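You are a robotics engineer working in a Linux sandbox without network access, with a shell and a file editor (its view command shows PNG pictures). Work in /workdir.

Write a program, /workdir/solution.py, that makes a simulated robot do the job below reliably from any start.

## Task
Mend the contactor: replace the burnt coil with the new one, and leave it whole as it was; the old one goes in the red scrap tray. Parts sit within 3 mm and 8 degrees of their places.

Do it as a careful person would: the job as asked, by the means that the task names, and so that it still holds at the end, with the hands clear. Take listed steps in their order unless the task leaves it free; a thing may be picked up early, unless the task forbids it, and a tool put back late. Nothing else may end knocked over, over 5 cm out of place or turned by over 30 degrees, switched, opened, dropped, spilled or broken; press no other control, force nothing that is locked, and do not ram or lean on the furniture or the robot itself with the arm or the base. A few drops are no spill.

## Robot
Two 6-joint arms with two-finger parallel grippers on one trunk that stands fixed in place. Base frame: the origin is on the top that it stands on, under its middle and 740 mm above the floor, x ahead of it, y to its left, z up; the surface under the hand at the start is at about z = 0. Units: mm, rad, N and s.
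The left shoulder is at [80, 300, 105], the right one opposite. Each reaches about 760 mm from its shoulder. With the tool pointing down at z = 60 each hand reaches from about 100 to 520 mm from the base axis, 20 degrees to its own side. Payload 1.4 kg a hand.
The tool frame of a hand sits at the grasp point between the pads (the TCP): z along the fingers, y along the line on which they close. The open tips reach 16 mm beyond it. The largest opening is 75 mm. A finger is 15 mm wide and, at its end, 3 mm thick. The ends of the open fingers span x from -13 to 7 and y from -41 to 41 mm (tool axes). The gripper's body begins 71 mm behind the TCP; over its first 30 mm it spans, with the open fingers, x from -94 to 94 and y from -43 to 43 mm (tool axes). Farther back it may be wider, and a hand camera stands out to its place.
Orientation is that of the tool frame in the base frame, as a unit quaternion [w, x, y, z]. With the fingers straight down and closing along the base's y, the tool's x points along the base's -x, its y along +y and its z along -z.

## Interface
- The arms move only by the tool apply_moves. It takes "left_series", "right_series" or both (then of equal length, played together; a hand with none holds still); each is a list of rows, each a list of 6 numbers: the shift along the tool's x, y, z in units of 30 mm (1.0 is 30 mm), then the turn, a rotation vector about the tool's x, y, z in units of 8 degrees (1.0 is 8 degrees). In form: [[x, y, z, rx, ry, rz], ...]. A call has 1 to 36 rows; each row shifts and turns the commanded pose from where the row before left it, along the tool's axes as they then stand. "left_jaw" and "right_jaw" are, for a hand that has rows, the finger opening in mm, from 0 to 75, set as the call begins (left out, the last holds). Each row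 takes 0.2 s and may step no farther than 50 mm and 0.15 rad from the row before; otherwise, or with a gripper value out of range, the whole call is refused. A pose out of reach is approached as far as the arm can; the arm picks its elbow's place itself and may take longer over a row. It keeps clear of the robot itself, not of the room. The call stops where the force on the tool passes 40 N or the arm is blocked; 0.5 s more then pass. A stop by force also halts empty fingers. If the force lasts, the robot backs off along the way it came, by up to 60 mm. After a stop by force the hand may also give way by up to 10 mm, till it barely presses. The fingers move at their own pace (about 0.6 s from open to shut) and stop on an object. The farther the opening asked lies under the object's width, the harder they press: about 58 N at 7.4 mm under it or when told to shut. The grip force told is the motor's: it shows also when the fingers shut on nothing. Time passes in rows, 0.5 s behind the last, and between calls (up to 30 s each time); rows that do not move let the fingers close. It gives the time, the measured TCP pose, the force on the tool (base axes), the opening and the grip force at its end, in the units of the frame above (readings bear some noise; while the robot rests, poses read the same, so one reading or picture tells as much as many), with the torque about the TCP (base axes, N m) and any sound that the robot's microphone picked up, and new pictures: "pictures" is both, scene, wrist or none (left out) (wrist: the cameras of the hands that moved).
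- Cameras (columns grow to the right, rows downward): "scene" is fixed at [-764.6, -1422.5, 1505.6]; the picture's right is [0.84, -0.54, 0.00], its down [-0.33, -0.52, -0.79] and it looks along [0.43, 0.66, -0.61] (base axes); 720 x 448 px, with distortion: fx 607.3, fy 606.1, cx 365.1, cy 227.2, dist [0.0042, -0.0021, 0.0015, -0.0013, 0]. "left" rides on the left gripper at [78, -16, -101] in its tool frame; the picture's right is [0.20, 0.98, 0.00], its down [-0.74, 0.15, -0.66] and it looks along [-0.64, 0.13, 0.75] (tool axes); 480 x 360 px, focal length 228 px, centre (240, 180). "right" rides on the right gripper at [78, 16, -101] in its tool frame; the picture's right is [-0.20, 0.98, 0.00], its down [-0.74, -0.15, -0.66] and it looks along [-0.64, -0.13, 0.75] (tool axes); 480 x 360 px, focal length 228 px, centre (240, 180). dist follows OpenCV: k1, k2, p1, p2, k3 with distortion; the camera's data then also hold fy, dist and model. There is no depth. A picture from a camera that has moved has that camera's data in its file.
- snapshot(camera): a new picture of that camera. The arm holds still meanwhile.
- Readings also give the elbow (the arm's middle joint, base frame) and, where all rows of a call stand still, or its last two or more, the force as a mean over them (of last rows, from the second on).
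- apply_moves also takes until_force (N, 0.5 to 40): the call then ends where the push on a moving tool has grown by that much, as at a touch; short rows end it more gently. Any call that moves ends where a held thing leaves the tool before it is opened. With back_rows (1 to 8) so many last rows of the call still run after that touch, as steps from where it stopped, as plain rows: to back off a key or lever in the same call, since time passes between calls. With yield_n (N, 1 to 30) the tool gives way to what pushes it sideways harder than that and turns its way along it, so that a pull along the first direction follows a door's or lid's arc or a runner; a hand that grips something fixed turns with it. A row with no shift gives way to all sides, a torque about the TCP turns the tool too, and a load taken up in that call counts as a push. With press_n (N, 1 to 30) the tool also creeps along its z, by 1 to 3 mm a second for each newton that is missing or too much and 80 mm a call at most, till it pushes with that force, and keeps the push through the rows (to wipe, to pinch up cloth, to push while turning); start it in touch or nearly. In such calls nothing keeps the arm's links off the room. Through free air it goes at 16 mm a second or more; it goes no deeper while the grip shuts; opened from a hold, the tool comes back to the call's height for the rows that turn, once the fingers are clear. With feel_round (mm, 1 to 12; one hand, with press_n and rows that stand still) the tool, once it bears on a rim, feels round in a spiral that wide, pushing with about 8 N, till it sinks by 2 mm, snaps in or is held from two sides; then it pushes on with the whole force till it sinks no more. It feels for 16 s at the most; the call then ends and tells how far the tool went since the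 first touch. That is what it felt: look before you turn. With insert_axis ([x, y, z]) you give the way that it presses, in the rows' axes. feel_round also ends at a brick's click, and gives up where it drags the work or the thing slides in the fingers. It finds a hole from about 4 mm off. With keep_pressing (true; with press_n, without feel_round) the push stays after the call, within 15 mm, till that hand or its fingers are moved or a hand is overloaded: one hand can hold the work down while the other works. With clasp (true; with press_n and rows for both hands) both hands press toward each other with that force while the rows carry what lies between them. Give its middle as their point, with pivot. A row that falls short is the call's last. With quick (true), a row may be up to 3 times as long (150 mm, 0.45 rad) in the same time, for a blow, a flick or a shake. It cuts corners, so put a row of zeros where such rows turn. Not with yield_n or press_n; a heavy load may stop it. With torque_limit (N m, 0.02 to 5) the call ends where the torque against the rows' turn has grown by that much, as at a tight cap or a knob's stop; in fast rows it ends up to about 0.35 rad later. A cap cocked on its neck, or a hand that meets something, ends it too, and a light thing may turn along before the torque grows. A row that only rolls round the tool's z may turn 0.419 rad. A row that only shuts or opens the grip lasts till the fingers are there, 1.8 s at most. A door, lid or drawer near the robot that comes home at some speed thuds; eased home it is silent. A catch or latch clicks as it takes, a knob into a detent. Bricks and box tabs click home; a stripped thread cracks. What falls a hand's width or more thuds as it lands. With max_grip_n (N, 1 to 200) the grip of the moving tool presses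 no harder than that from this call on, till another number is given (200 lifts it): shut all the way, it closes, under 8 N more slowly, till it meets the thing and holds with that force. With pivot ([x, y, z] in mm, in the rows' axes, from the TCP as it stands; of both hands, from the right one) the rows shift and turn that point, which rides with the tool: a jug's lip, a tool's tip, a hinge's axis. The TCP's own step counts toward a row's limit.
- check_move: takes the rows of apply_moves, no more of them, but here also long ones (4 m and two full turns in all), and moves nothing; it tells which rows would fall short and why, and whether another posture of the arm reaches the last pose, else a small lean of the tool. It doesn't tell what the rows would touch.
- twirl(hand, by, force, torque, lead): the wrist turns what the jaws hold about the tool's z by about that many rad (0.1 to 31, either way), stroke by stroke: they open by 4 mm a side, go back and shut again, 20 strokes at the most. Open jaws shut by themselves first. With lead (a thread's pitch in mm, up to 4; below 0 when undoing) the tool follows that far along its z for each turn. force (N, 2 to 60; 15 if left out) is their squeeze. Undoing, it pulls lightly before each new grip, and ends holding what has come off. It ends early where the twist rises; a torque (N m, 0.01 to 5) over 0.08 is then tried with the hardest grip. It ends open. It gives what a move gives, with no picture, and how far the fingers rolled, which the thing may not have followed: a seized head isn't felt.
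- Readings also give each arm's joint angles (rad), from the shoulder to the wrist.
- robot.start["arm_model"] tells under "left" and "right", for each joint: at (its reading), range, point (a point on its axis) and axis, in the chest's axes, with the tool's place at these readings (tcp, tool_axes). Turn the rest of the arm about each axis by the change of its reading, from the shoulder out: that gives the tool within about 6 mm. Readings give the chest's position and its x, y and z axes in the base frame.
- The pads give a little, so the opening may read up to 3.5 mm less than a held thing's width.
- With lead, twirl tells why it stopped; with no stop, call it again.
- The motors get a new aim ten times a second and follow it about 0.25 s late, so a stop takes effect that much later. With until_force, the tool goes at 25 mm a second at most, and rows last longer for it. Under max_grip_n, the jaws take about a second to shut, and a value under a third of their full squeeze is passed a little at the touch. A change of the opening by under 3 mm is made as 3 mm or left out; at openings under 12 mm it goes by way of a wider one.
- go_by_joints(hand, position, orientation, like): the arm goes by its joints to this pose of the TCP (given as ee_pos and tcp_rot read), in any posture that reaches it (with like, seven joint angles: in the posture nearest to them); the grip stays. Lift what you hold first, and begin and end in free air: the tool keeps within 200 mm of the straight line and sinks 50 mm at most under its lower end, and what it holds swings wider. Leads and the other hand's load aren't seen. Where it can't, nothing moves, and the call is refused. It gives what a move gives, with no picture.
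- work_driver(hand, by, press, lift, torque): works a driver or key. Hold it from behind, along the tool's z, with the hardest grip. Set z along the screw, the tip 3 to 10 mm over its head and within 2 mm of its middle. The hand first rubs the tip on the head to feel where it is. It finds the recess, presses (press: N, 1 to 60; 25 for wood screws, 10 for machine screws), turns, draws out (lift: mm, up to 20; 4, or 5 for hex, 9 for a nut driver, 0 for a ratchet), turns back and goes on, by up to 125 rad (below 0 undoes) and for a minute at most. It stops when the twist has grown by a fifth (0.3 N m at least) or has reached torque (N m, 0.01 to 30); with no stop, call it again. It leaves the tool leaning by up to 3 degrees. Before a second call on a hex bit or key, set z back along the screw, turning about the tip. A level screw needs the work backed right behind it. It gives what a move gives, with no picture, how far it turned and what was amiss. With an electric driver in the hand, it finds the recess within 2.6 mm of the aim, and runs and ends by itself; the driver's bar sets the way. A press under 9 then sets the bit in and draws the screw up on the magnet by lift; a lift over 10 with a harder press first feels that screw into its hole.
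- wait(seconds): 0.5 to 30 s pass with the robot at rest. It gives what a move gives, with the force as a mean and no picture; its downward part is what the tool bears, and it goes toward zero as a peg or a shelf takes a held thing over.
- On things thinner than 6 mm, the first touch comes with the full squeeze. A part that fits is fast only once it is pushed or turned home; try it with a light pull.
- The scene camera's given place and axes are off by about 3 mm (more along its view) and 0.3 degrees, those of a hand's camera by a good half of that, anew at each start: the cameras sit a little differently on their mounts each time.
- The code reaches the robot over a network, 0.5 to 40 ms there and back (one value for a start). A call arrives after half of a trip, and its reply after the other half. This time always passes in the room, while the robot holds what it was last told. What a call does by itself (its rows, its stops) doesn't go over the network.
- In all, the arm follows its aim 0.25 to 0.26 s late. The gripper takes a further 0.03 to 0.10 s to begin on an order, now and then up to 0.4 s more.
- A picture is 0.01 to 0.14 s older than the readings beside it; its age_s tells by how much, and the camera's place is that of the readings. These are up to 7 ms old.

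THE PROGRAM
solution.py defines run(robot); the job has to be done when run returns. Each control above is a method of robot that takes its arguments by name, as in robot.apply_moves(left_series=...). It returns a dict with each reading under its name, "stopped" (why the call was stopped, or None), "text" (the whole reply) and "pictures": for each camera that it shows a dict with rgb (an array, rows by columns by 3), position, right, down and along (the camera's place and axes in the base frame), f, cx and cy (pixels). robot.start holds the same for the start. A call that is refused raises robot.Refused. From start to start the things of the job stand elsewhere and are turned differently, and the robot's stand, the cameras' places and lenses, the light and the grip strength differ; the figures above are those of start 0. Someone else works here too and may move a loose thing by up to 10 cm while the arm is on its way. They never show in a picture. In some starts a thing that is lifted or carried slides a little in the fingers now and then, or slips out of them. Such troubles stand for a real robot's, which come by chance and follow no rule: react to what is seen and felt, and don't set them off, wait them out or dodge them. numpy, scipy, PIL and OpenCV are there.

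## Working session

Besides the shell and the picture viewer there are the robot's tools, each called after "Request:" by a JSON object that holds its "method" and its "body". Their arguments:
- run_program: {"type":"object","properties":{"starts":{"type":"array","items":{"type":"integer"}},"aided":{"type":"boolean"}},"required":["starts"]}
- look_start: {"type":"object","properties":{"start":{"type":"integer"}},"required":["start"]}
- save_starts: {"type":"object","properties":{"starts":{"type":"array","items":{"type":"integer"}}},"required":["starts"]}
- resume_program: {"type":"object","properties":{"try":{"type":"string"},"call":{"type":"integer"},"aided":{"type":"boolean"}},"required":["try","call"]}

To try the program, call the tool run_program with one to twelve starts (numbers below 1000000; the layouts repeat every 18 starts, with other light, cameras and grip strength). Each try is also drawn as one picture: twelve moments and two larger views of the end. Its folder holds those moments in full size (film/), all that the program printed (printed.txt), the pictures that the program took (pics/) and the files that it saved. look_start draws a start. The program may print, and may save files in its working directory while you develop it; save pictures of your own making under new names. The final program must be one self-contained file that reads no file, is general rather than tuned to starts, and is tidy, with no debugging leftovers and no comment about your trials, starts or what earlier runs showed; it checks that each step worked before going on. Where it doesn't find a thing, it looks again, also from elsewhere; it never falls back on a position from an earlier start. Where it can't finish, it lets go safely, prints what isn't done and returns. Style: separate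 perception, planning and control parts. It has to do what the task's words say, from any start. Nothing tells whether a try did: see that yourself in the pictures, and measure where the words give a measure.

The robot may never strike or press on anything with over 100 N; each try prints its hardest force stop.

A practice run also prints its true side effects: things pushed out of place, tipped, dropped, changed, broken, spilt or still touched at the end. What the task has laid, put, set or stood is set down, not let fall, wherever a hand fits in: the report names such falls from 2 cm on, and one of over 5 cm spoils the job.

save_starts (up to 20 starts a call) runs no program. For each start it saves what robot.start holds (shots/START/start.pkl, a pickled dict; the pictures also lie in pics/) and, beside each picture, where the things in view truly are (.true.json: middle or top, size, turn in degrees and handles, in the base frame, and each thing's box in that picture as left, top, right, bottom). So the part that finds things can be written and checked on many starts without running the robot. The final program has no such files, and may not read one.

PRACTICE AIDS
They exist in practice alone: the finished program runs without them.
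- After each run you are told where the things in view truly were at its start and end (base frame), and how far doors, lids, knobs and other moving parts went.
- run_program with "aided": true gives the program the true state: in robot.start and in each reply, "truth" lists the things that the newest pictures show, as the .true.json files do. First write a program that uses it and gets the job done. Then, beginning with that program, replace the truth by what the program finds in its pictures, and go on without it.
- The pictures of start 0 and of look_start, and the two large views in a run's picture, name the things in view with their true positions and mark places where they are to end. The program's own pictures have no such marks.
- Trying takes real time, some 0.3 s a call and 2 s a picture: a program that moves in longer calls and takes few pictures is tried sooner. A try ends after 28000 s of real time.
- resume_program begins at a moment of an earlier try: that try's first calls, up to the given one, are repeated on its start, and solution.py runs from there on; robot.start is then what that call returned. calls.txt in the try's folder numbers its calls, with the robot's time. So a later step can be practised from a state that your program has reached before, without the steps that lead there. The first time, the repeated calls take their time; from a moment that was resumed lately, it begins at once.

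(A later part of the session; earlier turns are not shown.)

View /workdir/runs/033_start113/film.png

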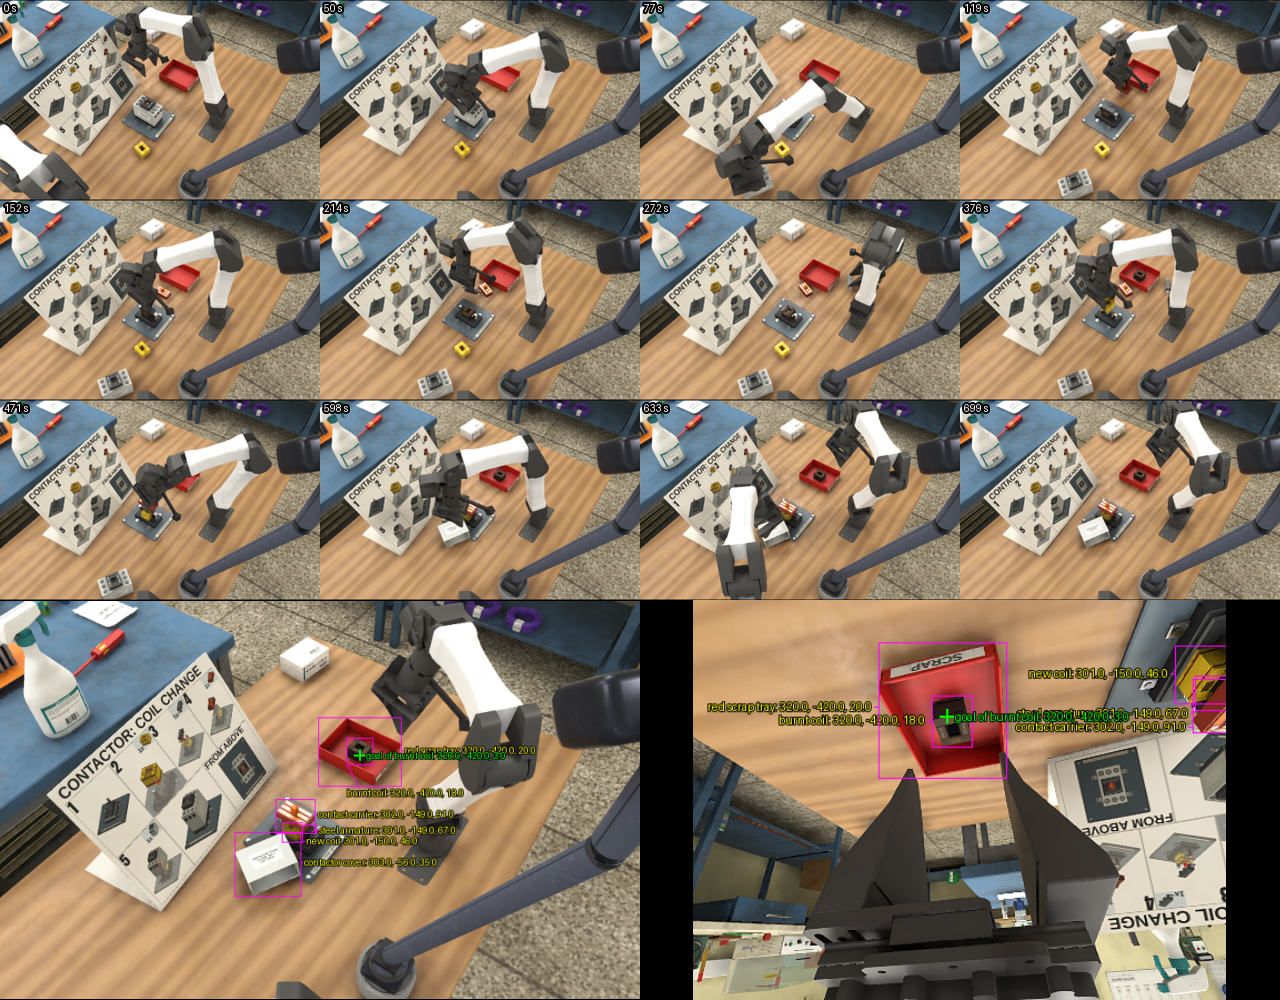

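```bash
cd /workdir/src; sed -n 400,879p 2_perception.py
```

```text
    @property
    def merit(self):
        return min(self.score, 2.5) + 6 * self.match.proof()


class Search:
    """Looks for a model in some views: first by its colours, then by its edges.

    If a ground is given, the thing may lie anyhow on those bodies or on the bench."""

    # How a thing may be off a pose that it was tried in: the spreads of its turn and of its shift.
    ON_THE_BENCH = scatter((.006, .006, .12), (12, 12, 1.5))
    PERCHED = scatter((.1, .1, .12), (6, 6, 4))

    def __init__(self, views, shape, others, ground=()):
        self.views, self.shape, self.bodies = views, shape, [*others, *ground]
        self.matchers = [ColourMatcher(view, shape, others, ground) for view in views]
        self.terrain = Terrain(ground) if ground else None
        self.step, self.swing = min(shape.size / 12, 15), 15 / shape.size   # of a small variation
        self.random = np.random.default_rng(0)

    def _rate(self, frames):
        return sum(matcher.rate(frames)[0] for matcher in self.matchers)

    def _promise(self, frames):
        """Like their rates, but poses that hardly show in any view are not worth following up."""
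        rates, shares = sum(matcher.rate(frames) for matcher in self.matchers)
        return rates - 6 * (.5 - shares).clip(0)

    def _settle(self, frames):
        return self.terrain.settle(self.shape, frames) if self.terrain else frames

    def _shaken(self, frames, count, spread):
        """Variants of each of some poses. The first variant is the pose itself."""
        shakes = spread * self.random.normal(size=(3, count, 1)) * (np.arange(count) > 0)[:, None]
        middles = apply(frames, self.shape.centre[None]).T[:2]
        places = upright(*middles + self.step * shakes[:2], 0, self.swing * shakes[2])
        return self._settle((places @ upright(*-middles) @ frames).reshape(-1, 4, 4))

    def _leaders(self, frames, count):
        """The best of some poses: no two alike, and not all in one place."""
        scores, chosen = self._promise(frames), []
        middles, axes = apply(frames, self.shape.centre[None])[:, 0], frames[:, :3, :3]
        for _ in range(count):
            best = scores.argmax()
            apart = np.linalg.norm(middles - middles[best], axis=1)
            agree = (axes * axes[best]).sum(1)
            scores[apart < self.shape.size] -= .5 / count
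            scores[(apart < 2.4 * self.step) & (agree[:, 2] > .9)
                   & (np.abs(agree[:, 0]) > np.cos(2 * self.swing))] = -np.inf
            chosen.append(frames[best])
        return np.array(chosen)

    def breed(self, seeds, count):
        """The poses in which the colours fit best, bred from some seeds."""
        frames = self._leaders(self._settle(seeds), 3 * count)
        for spread in (1, .6, .3):
            trials = self._shaken(frames, 30, spread)
            best = self._promise(trials).reshape(30, -1).argmax(0)
            frames = trials.reshape(30, -1, 4, 4)[best, np.arange(len(frames))]
        return self._leaders(frames, count)

    def _sightings(self, score, frame):
        """A lying thing is fitted to all views jointly; for a standing one, any view will do."""
        flat = any(np.abs((frame - stance)[2] * (15, 15, 15, 1)).max() < .7
                   for stance in self.shape.stances) if self.terrain else True
        doubt = self.ON_THE_BENCH if flat else self.PERCHED
        matches = [fit_jointly(views, self.shape, frame, doubt, self.bodies)
                   for views in ([self.views] if self.terrain else [[view] for view in self.views])]
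        if len(self.views) == 1:
            score = self._rate(matches[0].pose[None])[0]
        return [Sighting(score, match) for match in matches]

    def _lookalikes(self, frame):
        """Poses that may be mistaken for one: turned half round or, if it may lie, rolled over."""
        if not self.terrain:
            return [levelled(near) for near in self._shaken(frame @ turns((0, 180)), 5, 1)]
        shape, centre = self.shape, apply(frame, self.shape.centre)
        rolled = np.array([twisted(frame, np.r_[roll * frame[:3, 0], 0, 0, 0], centre)
                           for roll in np.radians((0, 90, 180, 270))])
        level, flatly = max(0, shape.levels(frame)[0]), copy(self)
        flat, flatly.terrain = [shape.settled(near, level) for near in rolled], None
        bred = [flatly.breed(strewn(centre, shape.size / 2.5, stance[None]), 2)
                for stance in raised(shape.distinct_stances, level * (level < 12))]
        return np.concatenate([self._shaken(rolled, 4, .7), flat, *bred])

    def locate(self, seeds, hints=(), known=None):
        """The best sighting. Hints are poses that are tried as they are, and so is the known pose,
        whose side up, place and heading get the benefit of the doubt."""
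        def merit(sighting):
            frame = sighting.match.pose
            if known is None or not lie_alike(known, frame):
                return sighting.merit
            return sighting.merit + .4 + .5 * in_place(known, frame, 13)

        frames = np.array([*self.breed(seeds, 14 if self.terrain else 7), *hints,
                           *([] if known is None else [known])])
        found = [Sighting(-9, Match(np.eye(4), 0, None, 0))]
        for score, frame in zip(self._rate(frames), frames):
            found += self._sightings(score, frame) if score > -.5 else []
        best = max(found, key=merit)
        for frame in self._lookalikes(best.match.pose) if best.merit > 0 else ():
            found += self._sightings(best.score, frame)
        return max(found, key=merit)


def recognise(view, shape, guess, doubt, others):
    """Fit a standing model from a guess. Unless that is sure, search all round for a better fit."""
    centre, wide = apply(guess, shape.centre), doubt + scatter(.02, 8)
    best = track(view, shape, guess, doubt, others, 2)
    blur = np.sqrt(np.trace(doubt[3:, 3:])) * view.scale_at(centre)
    if best.quality > .7 and blur < 5:
        return best

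    def merit(match):
        twist = twist_between(guess, match.pose, centre)
        near, far = (twist @ np.linalg.solve(spread, twist) for spread in (doubt, wide))
        return (match.quality - .4) * match.support - min(near, 8) - far

    seeds = strewn(centre, 45, yaw=heading(guess), swing=.1)
    for start in [guess, *Search([view], shape, others).breed(seeds, 4)]:
        best = max(best, fit(view, shape, start, wide, others, (10, 7, 4, 2.5, 1.5)), key=merit)
    for _ in range(4):
        last = best
        for shift in np.r_[5 * np.eye(3), -5 * np.eye(3), [(12, 0, 0), (-12, 0, 0)]]:
            best = max(best, fit(view, shape, last.pose @ upright(*shift), wide, others), key=merit)
        if best.quality < last.quality + .02:
            break
    return best


def slid_poses(view, shape, tool, held):
    """Poses into which a part may have slid from its pose in a tool's frame: straight down, or
    anyhow between the pads, if the picture has edges where its own would then be."""
    down = apply(inv(tool), backed(tool, -1)[:3, 3])
    straight = [tool @ pose(rot([0, turn, 0]), slide * down) @ held
                for turn, slide in product((-.3, -.15, 0, .15, .3), range(0, 28, 3))]
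    turn, x, z = lattice((-20, -24, -6), (20, 24, 36), 2).T
    anyhow = tool @ pose(rot(np.outer(turn, (0, .02, 0))), np.c_[x, 0 * x, z]) @ held
    halfway = tool @ upright(z=15) @ held
    points, normals, weights = (values[::3] for values in edge_points(view, shape, halfway, ())[:3])
    pixels = view.project(apply(anyhow @ inv(halfway), points))[0]
    return [*straight, *anyhow[(view.edginess(pixels, normals) @ weights).argsort()[-20:]]]


def right_way_up(name, frame, views, others):
    """A part's pose, turned over if its streaks say so in the last view that shows their place."""
    shape, (on_top, places, least) = SHAPES[name], STREAKS[name]
    for view in views[::-1]:
        sight = apply(inv(frame), view.eye) - shape.centre
        top_shows, near = sight[2] > 0, np.linalg.norm(sight) < min(340, 1.8 * abs(sight[2]))
        points = apply(frame, np.array([
            (x + aside, y, shape.high[2] * top_shows)
            for aside, x, y in product((-3, 0, 3), places, range(-6, 7))]))
        if near and view.sees(points, others).all():
            light = tone(view.colours(view.project(points[None])[0]))[..., 0]
            darker = (.5, -1, .5) @ light.reshape(3, len(places), -1).mean(2)
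            streaked = darker.clip(0).mean() > least
            wrong = streaked != (top_shows == on_top)
            return frame @ twisted(np.eye(4), np.r_[np.pi * wrong, [0] * 5], shape.centre)
    return frame


class Calibration:
    """A Kalman filter for the contactor's place and the errors of the joints and cameras.

    The contactor is fixed to the bench, so each picture of it tells where that camera is."""

    CONTACTOR = slice(0, 3)
    CAMERA = {'scene': slice(3, 9), 'left': slice(9, 15), 'right': slice(15, 21)}
    ARM = {'left': slice(21, 27), 'right': slice(27, 33)}

    def __init__(self):
        mount, arm = [.004] * 3 + [1.5] * 3, [.022, .012, .016, .025, .03, .045]
        spreads = [.2, 30, 30] + [.006] * 3 + [4] * 3 + 2 * mount + 2 * arm
        self.state, self.covariance = np.zeros(33), np.diag(np.square(spreads))

    @property
    def contactor(self):
        yaw, x, y = self.state[self.CONTACTOR]
        return upright(x, y, 0, yaw)

    def put_contactor(self, frame):
        self.state[self.CONTACTOR] = heading(frame), *frame[:2, 3]

    def joint_errors(self, side):
        return self.state[self.ARM[side]]

    def loosen(self, side, travel):
        """Play and sag change the joints' errors, the more the farther they have turned."""
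        index = np.r_[self.ARM[side]]
        self.covariance[index, index] += (.001 + .003 * np.minimum(travel / .1, 1)) ** 2

    def camera(self, name, nominal, arm=None):
        """A camera's true pose, and the twist about the origin that each unknown gives it."""
        effect, frame = np.zeros((6, 33)), nominal
        if arm is not None:
            tool, points, axes = arm
            effect[:, self.ARM[name]] = np.c_[axes, np.cross(points, axes)].T
            frame = tool @ nominal
        effect[:, self.CAMERA[name]] = about(-frame[:3, 3]) @ np.kron(np.eye(2), frame[:3, :3])
        return frame @ twisted(np.eye(4), self.state[self.CAMERA[name]], np.zeros(3)), effect

    def seeming(self, effect, centre):
        """The twist about a centre by which each unknown seems to move the contactor."""
        jacobian = -about(centre) @ effect
        jacobian[2:5, self.CONTACTOR] += np.eye(3)
        return jacobian

    def update(self, jacobian, twist, match):
        """Take in that the contactor was seen off its place. Tells whether that is believable."""
        noise = inv(match.information + inv(scatter(1, 300))) * 1.3 / match.quality ** 3
        noise += scatter(.0008, .12)
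        expected = jacobian @ self.covariance @ jacobian.T + noise
        if twist @ np.linalg.solve(expected, twist) > 300 * match.quality ** 3 + match.support / 20:
            return False
        gain = self.covariance @ jacobian.T @ inv(expected)
        self.state += gain @ twist
        self.covariance -= gain @ expected @ gain.T
        return True


class World:
    """What is where, as far as the pictures have shown.

    A part is seated in the contactor, loose at a known pose, lost since some pose, or in a hand."""

    def __init__(self):
        self.calibration = Calibration()
        self.contactor_found = False
        self.seated = ('burnt coil', *MENDED[1:])
        self.loose, self.lost = {}, {}
        self.tumbled = set()   # parts that may be any way up, as they were lost sight of
        self.shunned = []      # places on the bench that turned out not to be free

    def seat(self, name):
        return raised(self.calibration.contactor, PARTS[name].seat)

    def pose(self, name):
        return self.seat(name) if name in self.seated else self.loose[name]

    def forget(self, name):
        self.seated = tuple(part for part in self.seated if part != name)
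        self.loose.pop(name, None)
        self.lost.pop(name, None)

    def lose(self, name, last):
        self.forget(name)
        self.lost[name] = last
        self.tumbled |= {name} & set(PARTS)

    def put(self, name, frame):
        """Note a loose thing's pose. A part is alike turned half round: the nearer way counts."""
        last = self.loose.get(name, self.lost.get(name, frame))
        self.forget(name)
        self.loose[name] = max(frame @ turns((0, 180) if name in PARTS else (0,)),
                               key=lambda way: np.sum(way[:3, :3] * last[:3, :3]))

    def contactor(self, but=None):
        seated = tuple(part for part in self.seated if part != but)
        return Body(contactor_shape(seated), self.calibration.contactor, .8)

    def body(self, name):
        if name == 'contactor':
            return self.contactor()
        return Body(SHAPES[name], self.loose[name], SCENERY.get(name, 2))

    def bodies(self, *but):
        """All known things, but for the named ones."""
        bodies = [self.body(name) for name in self.loose if name not in but]
        if self.contactor_found and 'contactor' not in but:
            bodies.append(self.contactor(*set(but) & set(self.seated)))
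        return bodies

    def holders(self):
        """The known things that a part may be in or on."""
        return ['contactor'] + ['scrap tray'] * ('scrap tray' in self.loose)

    def place_of(self, name, frame=None):
        """What a part is in, over or against: the 'contactor', the 'scrap tray' or the 'bench'."""
        points = apply(self.pose(name) if frame is None else frame,
                       lattice(SHAPES[name].low, SHAPES[name].high, 15))
        for place in self.holders():
            shape, frame, _ = self.body(place)
            if (np.abs(apply(inv(frame), points)[:, :2]) < shape.high[:2] + 3).all(1).any():
                return place
        return 'bench'

    def astray(self, name):
        """Whether a loose part lies anyhow, rather than standing upright on the bare bench."""
        return name in PARTS and name in self.loose and (
            slant(self.loose[name]) > .12 or self.loose[name][2, 3] > 12
            or self.place_of(name) != 'bench')

    def over_seat(self, name):
        """Whether a part is upright in its seat, or right over it."""
        local = inv(self.seat(name)) @ self.pose(name)
        return abs(local[0, 0]) > .99 and local[2, 2] > .99 and np.abs(local[:2, 3]).max() < 4

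    def in_tray(self, name):
        if name not in self.loose or 'scrap tray' not in self.loose:
            return False
        local = inv(self.loose['scrap tray']) @ self.loose[name]
        return bool((np.abs(apply(local, SHAPES[name].centre)) < (62, 47, 34)).all())


class Eyes:
    """Takes pictures and keeps the world up to date with them."""

    def __init__(self, robot, world, hands):
        self.robot, self.world, self.hands = robot, world, hands
        self.calibration = world.calibration
        self.witnesses = {}   # for a part that has fallen, the last views of it where it lies now

    def picture(self, name):
        return self.robot.snapshot(camera=name)['pictures'][name]

    def view(self, name, picture=None):
        """A camera's view, its pose corrected by the contactor wherever that shows."""
        picture = picture or self.picture(name)
        view, effect = self._view(name, picture)
        if self.world.contactor_found and self._calibrate(view, effect):
            view, _ = self._view(name, picture)
            view.anchored = True
        return view

    def _view(self, name, picture):
        own = self.hands.get(name)
        if own is None:
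            camera, effect = self.calibration.camera(name, reported_camera(picture))
        else:
            camera, effect = self.calibration.camera(name, own.mount, own.arm.chain(own.joints))
        blockers = [Body(MAST), Body(FEET, slack=-3)]
        for hand in self.hands.values():
            blockers += hand.bodies(2)[1:] if hand is own else hand.bodies(4)
        view = View(picture, camera, blockers, effect @ self.calibration.covariance @ effect.T)
        return view, effect

    def _calibrate(self, view, effect):
        body, others = self.world.contactor(), self.world.bodies('contactor')
        centre = apply(body.pose, body.shape.centre)
        jacobian = self.calibration.seeming(effect, centre)
        doubt = jacobian @ self.calibration.covariance @ jacobian.T + scatter(.003, .7)
        match = recognise(view, body.shape, body.pose, 2 * doubt, others)
        return (match.quality > .48 and match.support > 50 and self.calibration.update(
            jacobian, twist_between(body.pose, match.pose, centre), match))

    # ---- finding things. Each method tells whether the thing shows, and notes where it is.

    def find_contactor(self, views):
        search = Search(views, self.world.contactor().shape, self.world.bodies())
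        score, match = search.locate(strewn((270, 0), 380, swing=np.pi / 2))
        if score > .4 and match.quality > .45:
            self.calibration.put_contactor(match.pose)
            self.world.contactor_found = True
        return self.world.contactor_found

    def find_leaflet(self, views):
        score, match = Search(views, SHAPES['leaflet'], ()).locate(strewn((480, 0), 330, swing=1.1))
        if score > .5 and match.quality > .4:
            self.world.loose['leaflet'] = match.pose
        return 'leaflet' in self.world.loose

    def _accept(self, name, sighting, least):
        if sighting.merit > least and sighting.match.quality > .3:
            self.world.put(name, sighting.match.pose)
            return True
        return False

    def find_standing(self, name, views, middle, *radii, least=2.4):
        """Look within some distances of a point for a thing that stands on the bench."""
        search = Search(views, SHAPES[name], self.world.bodies(name))
        known = self.world.loose.get(name)
        found = [search.locate(strewn(middle, radius), known=known) for radius in radii]
        return self._accept(name, max(found, key=lambda sighting: sighting.merit), least)

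    def _search_anyhow(self, name, views):
        scenery = [self.world.body(thing) for thing in SCENERY if thing in self.world.loose]
        ground = [body._replace(slack=0) for body in self.world.bodies(name, *SCENERY)]
        return Search(views, SHAPES[name], scenery, ground)

    def _is_carton(self, name, views, sighting):
        """Whether what looks like a pale part is rather the carton of spare coils."""
        if name not in ('cover', 'armature') or 'carton' in self.world.loose or sighting.merit < 2:
            return False
        seeds = strewn(apply(sighting.match.pose, SHAPES[name].centre), 70)
        rival = self._search_anyhow('carton', views).locate(seeds)
        return self._accept('carton', rival, max(4.5, sighting.merit + .5))

    def find_fallen(self, name, views, middle, radius, least=3.4):
        """Look round a point for a part that may lie any way up, also on or in other things."""
        world, hints = self.world, []
        if np.linalg.norm((world.seat(name)[:3, 3] - middle)[:2]) < radius + 10:
            hints = [raised(world.seat(name), height) for height in (0, 7, 14, 25)]
        seeds = strewn(middle, radius, SHAPES[name].distinct_stances)
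        sighting = self._search_anyhow(name, views).locate(seeds, hints, world.loose.get(name))
        if name in world.lost and self._is_carton(name, views, sighting):
            return self.find_fallen(name, views, middle, radius, least)
        if not self._accept(name, sighting, least):
            return False
        self.witnesses[name] = views[-2:]
        if name in STREAKS:
            world.put(name, right_way_up(name, world.loose[name], views, world.bodies(name)))
        return True

    def find_moved(self, views, point, radius):
        """Look again for the things that stood within some distance of a point."""
        for name, frame in list(self.world.loose.items()):
            near = np.linalg.norm((frame[:3, 3] - point)[:2]) < radius
            if near and name not in SCENERY and not self.world.astray(name):
                self.find_standing(name, views, frame[:3, 3], 40, 130, least=3.7)

    def find_again(self, name, view):
        """Look for a loose thing where it was, and as far round as it may have been moved.

        The tray is too large to show whole in a hand's view, so the scene camera helps."""
        middle = apply(self.world.loose[name], SHAPES[name].centre)
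        if name not in self.world.tumbled and not self.world.astray(name):
            views = [view] if name in PARTS else [self.view('scene'), view]
            return self.find_standing(name, views, middle, 25, 160, least=3)
        earlier = self.witnesses.pop(name, [])
        return (earlier and self.find_fallen(name, [*earlier, view], middle, 20)
                or self.find_fallen(name, [view], middle, 20, 2.8))

    # ---- close looks

    def refine(self, name, view):
        """Correct the pose of a part that has just been seen. Tells whether it is still there."""
        known = self.world.loose[name]
        turn = .04 if self.world.astray(name) else (.006, .006, .04)
        doubt = scatter(turn, 2.5) + view.doubt_at(known[:3, 3]) / 4
        match = track(view, SHAPES[name], known, doubt, self.world.bodies(name))
        if match.quality > .35 and match.support > 50:
            self.world.put(name, match.pose)
        return match.quality > .15 or match.support < 80

    def sits(self, name, view):
        """Whether a part shows in its seat. A picture tells least along the line of sight."""
        seat, shape = self.world.seat(name), SHAPES[name]
        match = track(view, shape, seat, scatter(.03, 2), self.world.bodies(name))
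        centre = apply(seat, shape.centre)
        turn, shift = np.split(twist_between(seat, match.pose, centre), 2)
        sight = (centre - view.eye) / np.linalg.norm(centre - view.eye)
        return (match.quality > .3 and np.linalg.norm(turn) < .1
                and np.linalg.norm(shift - .5 * (shift @ sight) * sight) < 3.3)

    def stem_is_missing(self, view):
        """Whether a view into the seated cover's window misses the carrier's orange stem."""
        window = apply(self.world.seat('cover'), lattice((-10, -10, 88), (10, 10, 88), 1))
        _, red, blue = (tone(view.colours(view.project(window[None])[0])) - view.lighting()).T
        sight = view.eye - window.mean(0)
        return (sight[2] > .42 * np.linalg.norm(sight) and view.sees(window, ()).all()
                and (red - blue > .45).mean() < .05)

    def measure_held(self, hand, view):
        """Update where the held part is in the fingers. Tells whether it shows there."""
        shape, tool, others = SHAPES[hand.load], hand.pose, self.world.bodies()
        firm = scatter((.008, .012, .008), (1.2, 1.2, 1), tool[:3, :3])
        loose = scatter((.012, .05, .012), (2.5, 1.5, 2.5), tool[:3, :3])
        view.blockers = [body for body in view.blockers if body.shape is not shape]
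        match = track(view, shape, tool @ hand.gripped_at, firm, others, 4)
        slides = [track(view, shape, hand.held_pose, loose, others)]
        if slides[0].quality < .5:
            slides += [fit(view, shape, frame, loose, others)
                       for frame in slid_poses(view, shape, tool, hand.load_pose)]
        slid = max(slides, key=lambda m: m.quality)
        if slid.quality > max(match.quality + .1, .28):
            match, hand.gripped_at = slid, inv(tool) @ slid.pose
        if match.quality > .28:
            hand.load_pose = inv(tool) @ match.pose
        view.blockers.append(Body(shape, hand.held_pose, 3))
        return match.quality > .28

    def bare(self, view, name, frame):
        """Whether the bench is bare where a part is to stand and round it, as far as that shows."""
        shape = SHAPES[name]
        points = apply(frame, lattice(shape.low - 15, shape.high + 15, 7)) * (1, 1, 0)
        pixels = view.project(points[view.sees(points, self.world.bodies())])[0]
        column, row = pixels.round().astype(int).T
        return (view.odds[BENCH, row, column] < -1.8).sum() < .12 * len(pixels) + 20
```

```bash
cd /workdir/runs; grep -h "carton" 03[23]_*/log.txt | cut -c1-190 | head -40; grep -n -i "carton" ../src/*.py
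```

```text
[ 39 t  96.7]    locate carton fallen r69 merit 1.7 score 0.27 q 0.26 n 276 [317.8   70.25 168.78] yaw 116.2 tilt 87.5 up [-1.   -0.05  0.04]  6.3s
[140 t 324.9]    locate carton fallen r69 merit -9.0 score -9.00 q 0.00 n 0 [0. 0. 0.] yaw 0.0 tilt 0.0 up [0. 0. 1.]  1.7s
[216 t 465.3]    locate carton fallen r69 merit -9.0 score -9.00 q 0.00 n 0 [0. 0. 0.] yaw 0.0 tilt 0.0 up [0. 0. 1.]  2.9s
[ 91 t 173.0]    locate carton fallen r69 merit -9.0 score -9.00 q 0.00 n 0 [0. 0. 0.] yaw 0.0 tilt 0.0 up [0. 0. 1.]  1.5s
[286 t 529.9]    locate carton fallen r69 merit 4.7 score 2.40 q 0.40 n 538 [301.21 -57.74  14.63] yaw 60.2 tilt 15.5 up [-0.05 -0.26  0.96]  4.2s
[296 t 565.9]    locate carton fallen r69 merit 4.7 score 1.66 q 0.55 n 412 [298.31 -48.26   3.57] yaw 61.4 tilt 7.0 up [-0.12  0.04  0.99]  4.2s
[306 t 597.5]    locate carton fallen r69 merit 5.1 score 3.37 q 0.46 n 446 [302.68 -49.15  13.84] yaw -119.5 tilt 4.3 up [0.07 0.02 1.  ]  3.8s
[316 t 632.2]    locate carton fallen r69 merit 5.0 score 1.99 q 0.53 n 510 [299.58 -48.18   2.21] yaw 61.0 tilt 6.5 up [-0.11 -0.01  0.99]  4.1s
[328 t 672.4]    locate carton fallen r69 merit 5.1 score 2.65 q 0.47 n 383 [306.15 -52.12   5.11] yaw 59.1 tilt 6.6 up [-0.1  -0.06  0.99]  3.1s
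[170 t 311.3]    locate carton fallen r69 merit -9.0 score -9.00 q 0.00 n 0 [0. 0. 0.] yaw 0.0 tilt 0.0 up [0. 0. 1.]  1.3s
[181 t 344.1]    locate carton fallen r69 merit -9.0 score -9.00 q 0.00 n 0 [0. 0. 0.] yaw 0.0 tilt 0.0 up [0. 0. 1.]  1.5s
[203 t 387.7]    locate carton fallen r69 merit -9.0 score -9.00 q 0.00 n 0 [0. 0. 0.] yaw 0.0 tilt 0.0 up [0. 0. 1.]  1.0s
[242 t 477.3]    locate carton fallen r69 merit -9.0 score -9.00 q 0.00 n 0 [0. 0. 0.] yaw 0.0 tilt 0.0 up [0. 0. 1.]  0.5s
[365 t 692.0]    locate carton fallen r69 merit 4.4 score 2.42 q 0.36 n 433 [ 360.23 -425.94   -3.32] yaw -128.4 tilt 0.6 up [-0.   -0.01  1.  ]  3.2s
[234 t 413.6]    locate carton fallen r69 merit 4.5 score 2.88 q 0.36 n 480 [259.26 -65.11   1.3 ] yaw 31.8 tilt 0.7 up [0.   0.01 1.  ]  3.8s
../src/1_geometry.py:356:def carton_shape():
../src/1_geometry.py:396:SHAPES = {'scrap tray': tray_shape(), 'leaflet': leaflet_shape(), 'carton': carton_shape(),
../src/1_geometry.py:401:SCENERY = {'leaflet': 3.5, 'carton': 18}   # things that are not handled, and their slack
../src/2_perception.py:781:    def _is_carton(self, name, views, sighting):
../src/2_perception.py:782:        """Whether what looks like a pale part is rather the carton of spare coils."""
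../src/2_perception.py:783:        if name not in ('cover', 'armature') or 'carton' in self.world.loose or sighting.merit < 2:
../src/2_perception.py:786:        rival = self._search_anyhow('carton', views).locate(seeds)
../src/2_perception.py:787:        return self._accept('carton', rival, max(4.5, sighting.merit + .5))
../src/2_perception.py:796:        if name in world.lost and self._is_carton(name, views, sighting):
```

```bash
cd /workdir/src; sed -n 235,440p 1_geometry.py; cat ../dev/state.py; cat ../dev/fallcheck.py
```

```text
    @cached_property
    def skin(self):
        """Points all over a shape that is made of boxes."""
        points = []
        for solid in self.solids:
            low, high = solid.min(0), solid.max(0)
            filling = lattice(low, high, 3 + self.size / 16)
            points += list(filling[((filling == low) | (filling == high)).any(1)])
        points = np.unique(np.round(points, 1), axis=0)
        if self.hollow is not None:
            planes = hull_planes([self.hollow])[0]
            points = points[(points @ planes[:, :3].T + planes[:, 3]).max(1) > 0]
        return points

    def levels(self, frame):
        """The heights of its lowest and its highest point at a pose."""
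        heights = apply(frame, self.corners)[:, 2]
        return heights.min(), heights.max()

    def resting(self, turn):
        """The pose, turned so, in which it touches the bench with its middle over the origin."""
        frame = pose(turn, -turn @ self.centre)
        return raised(frame, -self.levels(frame)[0])

    def tipping(self, stance, axis):
        """How far it can be leaned from a stance about an axis, and still drop back gently."""
        angles = np.arange(0, 1.6, .03)
        ups = (rot(np.outer(angles, axis)) @ stance[:3, :3])[:, 2]
        heights = ((self.mass_centre - self.corners) @ ups.T).max(0)
        return angles[np.argmax((np.diff(heights, append=0) < 0) | (heights > heights[0] + 16))]

    @cached_property
    def stances(self):
        """The poses about the origin in which it rests firmly on the bench, upright first."""
        downs = np.unique((50 * hull_planes([self.corners])[0, :, :3]).round(), axis=0)
        turns = [Rotation.align_vectors((0, 0, -1), down)[0].as_matrix()
                 for down in sorted(downs, key=lambda down: down[2])]
        return [stance for stance in map(self.resting, turns) if min(
            self.tipping(stance, way * axis) for way in (-1, 1) for axis in np.eye(3)[:2]) > .05]

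    @property
    def distinct_stances(self):
        """Those stances that differ for a shape that looks the same turned half round."""
        return np.array([stance for stance in self.stances if stance[2, :2].sum() > -.1])

    def settled(self, frame, level):
        """The pose that it drops into from one in which it touches a level surface."""
        up = max((stance[2, :3] for stance in self.stances), key=lambda up: up @ frame[2, :3])
        turn = Rotation.align_vectors((0, 0, 1), frame[:3, :3] @ up)[0].as_rotvec()
        corners = apply(frame, self.corners)
        rest = twisted(frame, np.r_[turn, 0, 0, 0], corners[corners[:, 2].argmin()])
        return raised(rest, level - self.levels(rest)[0])


# Each model has its origin under its middle. The contactor's parts are long in x.

def cover_shape():
    shape = Shape()
    shape.box('grey', -50, 50, -29, 29, 0, 72.3)
    shape.box('shade', -46, 46, -26.3, 26.3, -.02, 1, 'foot')
    shape.box('black', -22, 22, -22.4, 22.4, 72.3, 88.1)
    for x, (y0, y1) in product((-50.05, 50.05), ((-24, -12), (-6, 6), (12, 24))):
        shape.box('black', .98 * x, x, y0, y1, 50, 64.2, '')
        shape.loop([(x, y, z) for y, z in rectangle(y0, y1, 50, 64.2)])
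    hollow = np.r_[cuboid(-47, 47, -27, 27, -1, 1.1), cuboid(-20, 20, -20, 20, 0, 80)]
    return shape.finish(mass_height=49, hollow=hollow)


def carrier_shape():
    shape = Shape()
    shape.box('red', -34, 34, -18, 18, 0, 18.6)
    shape.box('copper', -5, 5, -5, 5, 18.6, 38.5, 'top sides')
    for y in (-12, 0, 12):
        shape.box('copper', -31.2, 31.2, y - 3.6, y + 3.6, 18.6, 19.8, 'top')
    return shape.finish(mass_height=11)


def armature_shape():
    """A fortieth under its true size, as its bevels and laminations make it look smaller."""
    shape = Shape()
    shape.box('steel', -28.5, 28.5, -9.6, 9.6, 9.35, 22.2, 'top sides')
    shape.box('steel', -6.8, 6.8, -9.6, 9.6, 0, 9.35, 'sides foot')
    for side in (-1, 1):
        shape.box('steel', side * 28.5, side * 43, -6.95, 6.95, 9.35, 11.2, 'top')
        shape.box('steel', side * 20.2, side * 28.5, -9.6, 9.6, 0, 9.35, 'sides foot')
        shape.loop([(x, y, 9.35) for x, y in rectangle(side * 6.8, side * 20.2, -9.6, 9.6)])
    return shape.finish(mass_height=13)


def coil_shape(burnt):
    """A bobbin with two pads. On the new one, the winding shows on both sides of the tape."""
    shape = Shape()
    if burnt:
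        shape.box('burnt', -19, 19, -23.1, 23.1, 0, 30.1)
    else:
        shape.box('yellow', -19, 19, -23.1, 23.1, 0, 3, 'foot')
        shape.box('winding', -18.4, 18.4, -22.5, 22.5, 3, 27, '')
        shape.box('yellow', -18.6, 18.6, -22.7, 22.7, 6, 24.2)
        shape.box('yellow', -19, 19, -23.1, 23.1, 27, 30.1, 'top foot')
    shape.box('hole' if burnt else 'brass', -8.6, 8.6, -11.2, 11.2, -.02, 30.15, 'top foot')
    for side in (-1, 1):
        shape.patch('brass', -5.8, 5.8, side * 14, side * 21, 30.1)
    return shape.finish(mass_height=15)


def tray_shape():
    """A bin with a low front wall, which bears a label."""
    shape = Shape()
    shape.box('tray', -75, 75, -60, 60, 0, 3, 'foot')
    shape.box('tray', 73, 75, -60, 60, 3, 40, '')
    shape.box('tray', -75, -72, -60, 60, 3, 23.5, '')
    shape.box('paper', -75.05, -74, -50, 50, 3, 19.5, '')
    shape.loop([(-75.05, y, z) for y, z in rectangle(-50, 50, 3, 19.5)])
    shape.line((-75, -60, 23.5), (-75, 60, 23.5))
    shape.line((75, -60, 40), (75, 60, 40))
    for y in (-60, 60):
        shape.box('tray', -75, 75, y - 2 * np.sign(y), y, 3, 40, '')
        shape.line((-75, y, 0), (-75, y, 40), (75, y, 40), (75, y, 0))
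    return shape.finish(shape.solids[1:])


def carton_shape():
    shape = Shape()
    shape.box('paper', -55, 55, -40, 40, 0, 50)
    return shape.finish()


def leaflet_shape():
    """A leaning card on a flat foot, with the boldest of its illustrations."""
    shape = Shape()
    for material, relief, outline in (
            ('paper', 0, rectangle(-210, 210, 5, 267)),
            ('black', .5, rectangle(-171, -80, 16, 106)),
            ('black', .5, ((197, 175), (157, 202), (106, 184), (145, 158))),
            ('black', .5, ((95, 46), (59, 64), (-8, 74), (-44, 60), (18, 19))),
            ('yellow', .5, rectangle(29, 73, 166, 195))):
        face = [(z * .566 - 100 - relief, y, z) for y, z in outline]
        shape.solid(material, face + [(x + 3, y, z) for x, y, z in face])
        shape.loop(face)
    shape.box('paper', -90, 96, -210, 210, 0, 3, 'top')
    return shape.finish([np.vstack(shape.solids)])


# seat: height of its foot in the contactor; grip: height of the usual grasp point over its foot;
# gates: heights over the seat at which it is lined up on its way in; faces: pairs of flat faces
# to close on, the usual pair first, each as (the axis across them, their distance, their middle).
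Part = namedtuple('Part', 'shape seat grip gates faces')
COIL_FACES = (('y', 46, (0, 0, 15)), ('x', 38, (0, 0, 15)), ('z', 30, (0, 0, 15)))
PARTS = {
    'cover': Part(cover_shape(), 26, 54, (98, 47, 19), (
        ('y', 58, (0, 0, 45)), ('y', 58, (-25, 0, 36)), ('y', 58, (25, 0, 36)),
        ('x', 44, (0, 0, 80)))),
    'contact carrier': Part(carrier_shape(), 71, 20.5, (26, 12), (
        ('y', 36, (0, 0, 9)), ('x', 68, (0, 0, 9)), ('x', 10, (0, 0, 30)), ('y', 10, (0, 0, 30)),
        ('z', 20, (-21, 0, 10)), ('z', 20, (21, 0, 10)))),
    'armature': Part(armature_shape(), 55.5, 24, (26, 10), (
        ('y', 20, (0, 0, 15)), ('x', 58, (0, 0, 17)), ('x', 58, (0, 0, 3)),
        ('z', 23, (0, 0, 11.5)))),
    'burnt coil': Part(coil_shape(burnt=True), 31, 22, (46, 26), COIL_FACES),
    'new coil': Part(coil_shape(burnt=False), 31, 22, (46, 26), COIL_FACES),
}
SHAPES = {'scrap tray': tray_shape(), 'leaflet': leaflet_shape(), 'carton': carton_shape(),
          **{name: part.shape for name, part in PARTS.items()}}
# Two parts look much the same upside down, but for dark streaks across one face: whether that is
# the top face, at which x they may run, and their least mean contrast.
STREAKS = {'new coil': (True, (-13.7, 13.7), .04), 'armature': (False, range(-22, 23, 2), .028)}
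SCENERY = {'leaflet': 3.5, 'carton': 18}   # things that are not handled, and their slack
TRAY_FLOOR = 3
MENDED = ('new coil', 'armature', 'contact carrier', 'cover')


@lru_cache
def contactor_shape(seated):
    """The base on its plate with the named parts in it. Only fixed edges count."""
    shape = Shape()
    shape.box('plate', -83.9, 83.9, -74, 74, 0, 8.5, 'top foot')
    shape.patch('paper', -82.3, -72.3, -56, 56, 8.6)
    shape.box('black', -49.8, 49.8, -29, 29, 8.5, 25.1)
    shape.box('black', -47, 47, -26, 26, 25.1, 30, '')
    shape.box('steel', -5.6, 5.6, -8.6, 8.6, 31, 52.5, 'top')
    for i in (-1, 1):
        shape.box('steel', i * 21.1, i * 29.2, -10, 10, 31, 51.5, 'top sides')
        shape.prism('steel', polygon(i * 38, 0, 5.5, 8), 31, 64.4, 'top')
        for j in (-1, 1):
            shape.prism('steel', polygon(i * 76.1, j * 66.3, 5, 8), 8.5, 11.2, 'top')
            shape.box('steel', i * 23.2, i * 37, j * 29, j * 44.6, 8.5, 12.3, '')
            shape.line(*[(i * x, j * y, 12.3)
                         for x, y in ((23.2, 31), (23.2, 44.6), (37, 44.6), (37, 31))])
    for name in seated:
        shape.include(PARTS[name].shape, PARTS[name].seat, name == 'cover')
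    top = max(solid[:, 2].max() for solid in shape.solids)
    return shape.finish([cuboid(-84, 84, -74, 74, 0, 12), cuboid(-50, 50, -29, 29, 0, top)])


# Sections of a finger, from the tip back: z, x of its far side, y of its inner and outer side.
FINGER = ((16, -2, 0, 2), (-13, -28, 0, 7), (-50, -58, 2, 24), (-72, -58, 2, 27))


@lru_cache
def gripper_shape(opening):
    """The gripper in the tool frame."""
    shape = Shape()
    for side in (-1, 1):
        sections = [[(x, side * (opening / 2 + y), z) for x in (far, 7) for y in (inner, outer)]
                    for z, far, inner, outer in FINGER]
        for first, second in zip(sections, sections[1:]):
"""offline job states"""
import sys,pickle,glob,types; sys.path.insert(0,'/workdir/dev')
import numpy as np, core as c
np.set_printoptions(precision=1,suppress=True,linewidth=200)
def job(run,n):
    run=glob.glob('/workdir/runs/'+run)[0]
    world,hands=pickle.load(open(f'{run}/st/{n}.pkl','rb'))
    for k,val in vars(c.World()).items():
        if not hasattr(world,k): setattr(world,k,val)
    j=c.Job.__new__(c.Job); j.robot,j.world,j.hands=None,world,{}
    for k,d in hands.items():
        h=c.Hand.__new__(c.Hand); h.gripped_at=d['load_pose']; vars(h).update(d); j.hands[k]=h
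    j.eyes=c.Eyes(None,world,j.hands); j.planner=c.Planner(world,j.hands)
    return j
def park(j):
    for h in j.hands.values(): h.reading=j.planner.rest(h)-h.calibration.joint_errors(h.side)
def desc(T): return f'{T[:3,3]} up {T[2,:3]} yaw {np.degrees(c.heading(T)):.0f}'
"""fallcheck.py <run globs>: redo the hunts of some runs; overlays go to /tmp/fc/"""
import sys,glob,os,pickle,time,types; sys.path.insert(0,'/workdir/dev')
import numpy as np, cv2, core as c, vw, show
np.set_printoptions(precision=1,suppress=True,linewidth=200)
def episodes(run):
    fs=sorted(glob.glob(run+'/vw/*.pkl'),key=lambda f:int(os.path.basename(f).split('_')[0]))
    for i,f in enumerate(fs):
        if f.endswith('scene.pkl') and i>8:
            d=pickle.load(open(f,'rb')); w=d['world']
            names=[n for n in w.lost if n in w.tumbled]
            if names: yield names[0],[g for g in fs[i-2:i] if names[0] in pickle.load(open(g,'rb'))['world'].lost and 'scene' not in g]+[f]
def truth_of(name,files):
    t=None;C=None
    for f in files:
        d=pickle.load(open(f,'rb')); t=d['truth'].get(vw.NAMES.get(name,name),t); C=d.get('C')
    return t,C
def error(name,T,w,t,C):
    if t is None: return None
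    true=np.array(t['centre'])
    if C is not None: T=c.inv(w.calibration.contactor)@T; true=c.apply(c.inv(C),true)
    return c.apply(T,c.SHAPES[name].centre)-true, np.degrees(c.slant(T))-t['tilt']
def crop(view,shape,T,others,size=130):
    im=show.draw(view,[(shape,T,others)],3); u=view.project(c.apply(T,shape.centre))[0]
    s=int(size*1.5) if shape.size>95 else size
    x,y=(np.clip(u-s/2,0,view.size-s)*3).astype(int); return cv2.resize(im[y:y+3*s,x:x+3*s],(300,300),interpolation=cv2.INTER_AREA)
last=[]
_lf=c.Search.locate
def lf(*a,**k):
    r=_lf(*a,**k); last[:]=[r]; return r
c.Search.locate=lf
if __name__=='__main__':
    os.makedirs('/tmp/fc',exist_ok=True); ims=[]
    for pat in sys.argv[1:]:
      for run in sorted(glob.glob('/workdir/runs/'+pat)):
        for name,files in episodes(run):
            L=[vw.load(f) for f in files]; views=[l[0] for l in L]; w=L[-1][1]; t,C=truth_of(name,files)
            e=c.Eyes(None,w,{}); t0=time.time(); mid=w.lost[name][:3,3]
            ok=e.find_fallen(name,views[::-1] if 0 else views[-1:]+views[:-1],mid,220); s=last[0]; er=error(name,s.match.pose,w,t,C)
            tag=os.path.basename(run)+':'+os.path.basename(files[-1])[:-10]
            print(tag,name,ok,f'm {s.merit:.1f} s {s.score:.1f} q {s.match.quality:.2f} n {s.match.support:.0f}',er and f'err {er[0]} tilt {t["tilt"]} {er[1]:+.0f} z {t["centre"][2]}',f'{time.time()-t0:.0f}s',flush=True)
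            for v in (views[:-1]*2)[:2]:
                im=crop(v,c.SHAPES[name],s.match.pose,w.bodies(name)); cv2.putText(im,tag,(3,14),0,.5,(0,0,255),1); ims.append(im)
    for k in range(0,len(ims),24): show.sheet(ims[k:k+24],6,f'/tmp/fc/{k//24}.png')
```

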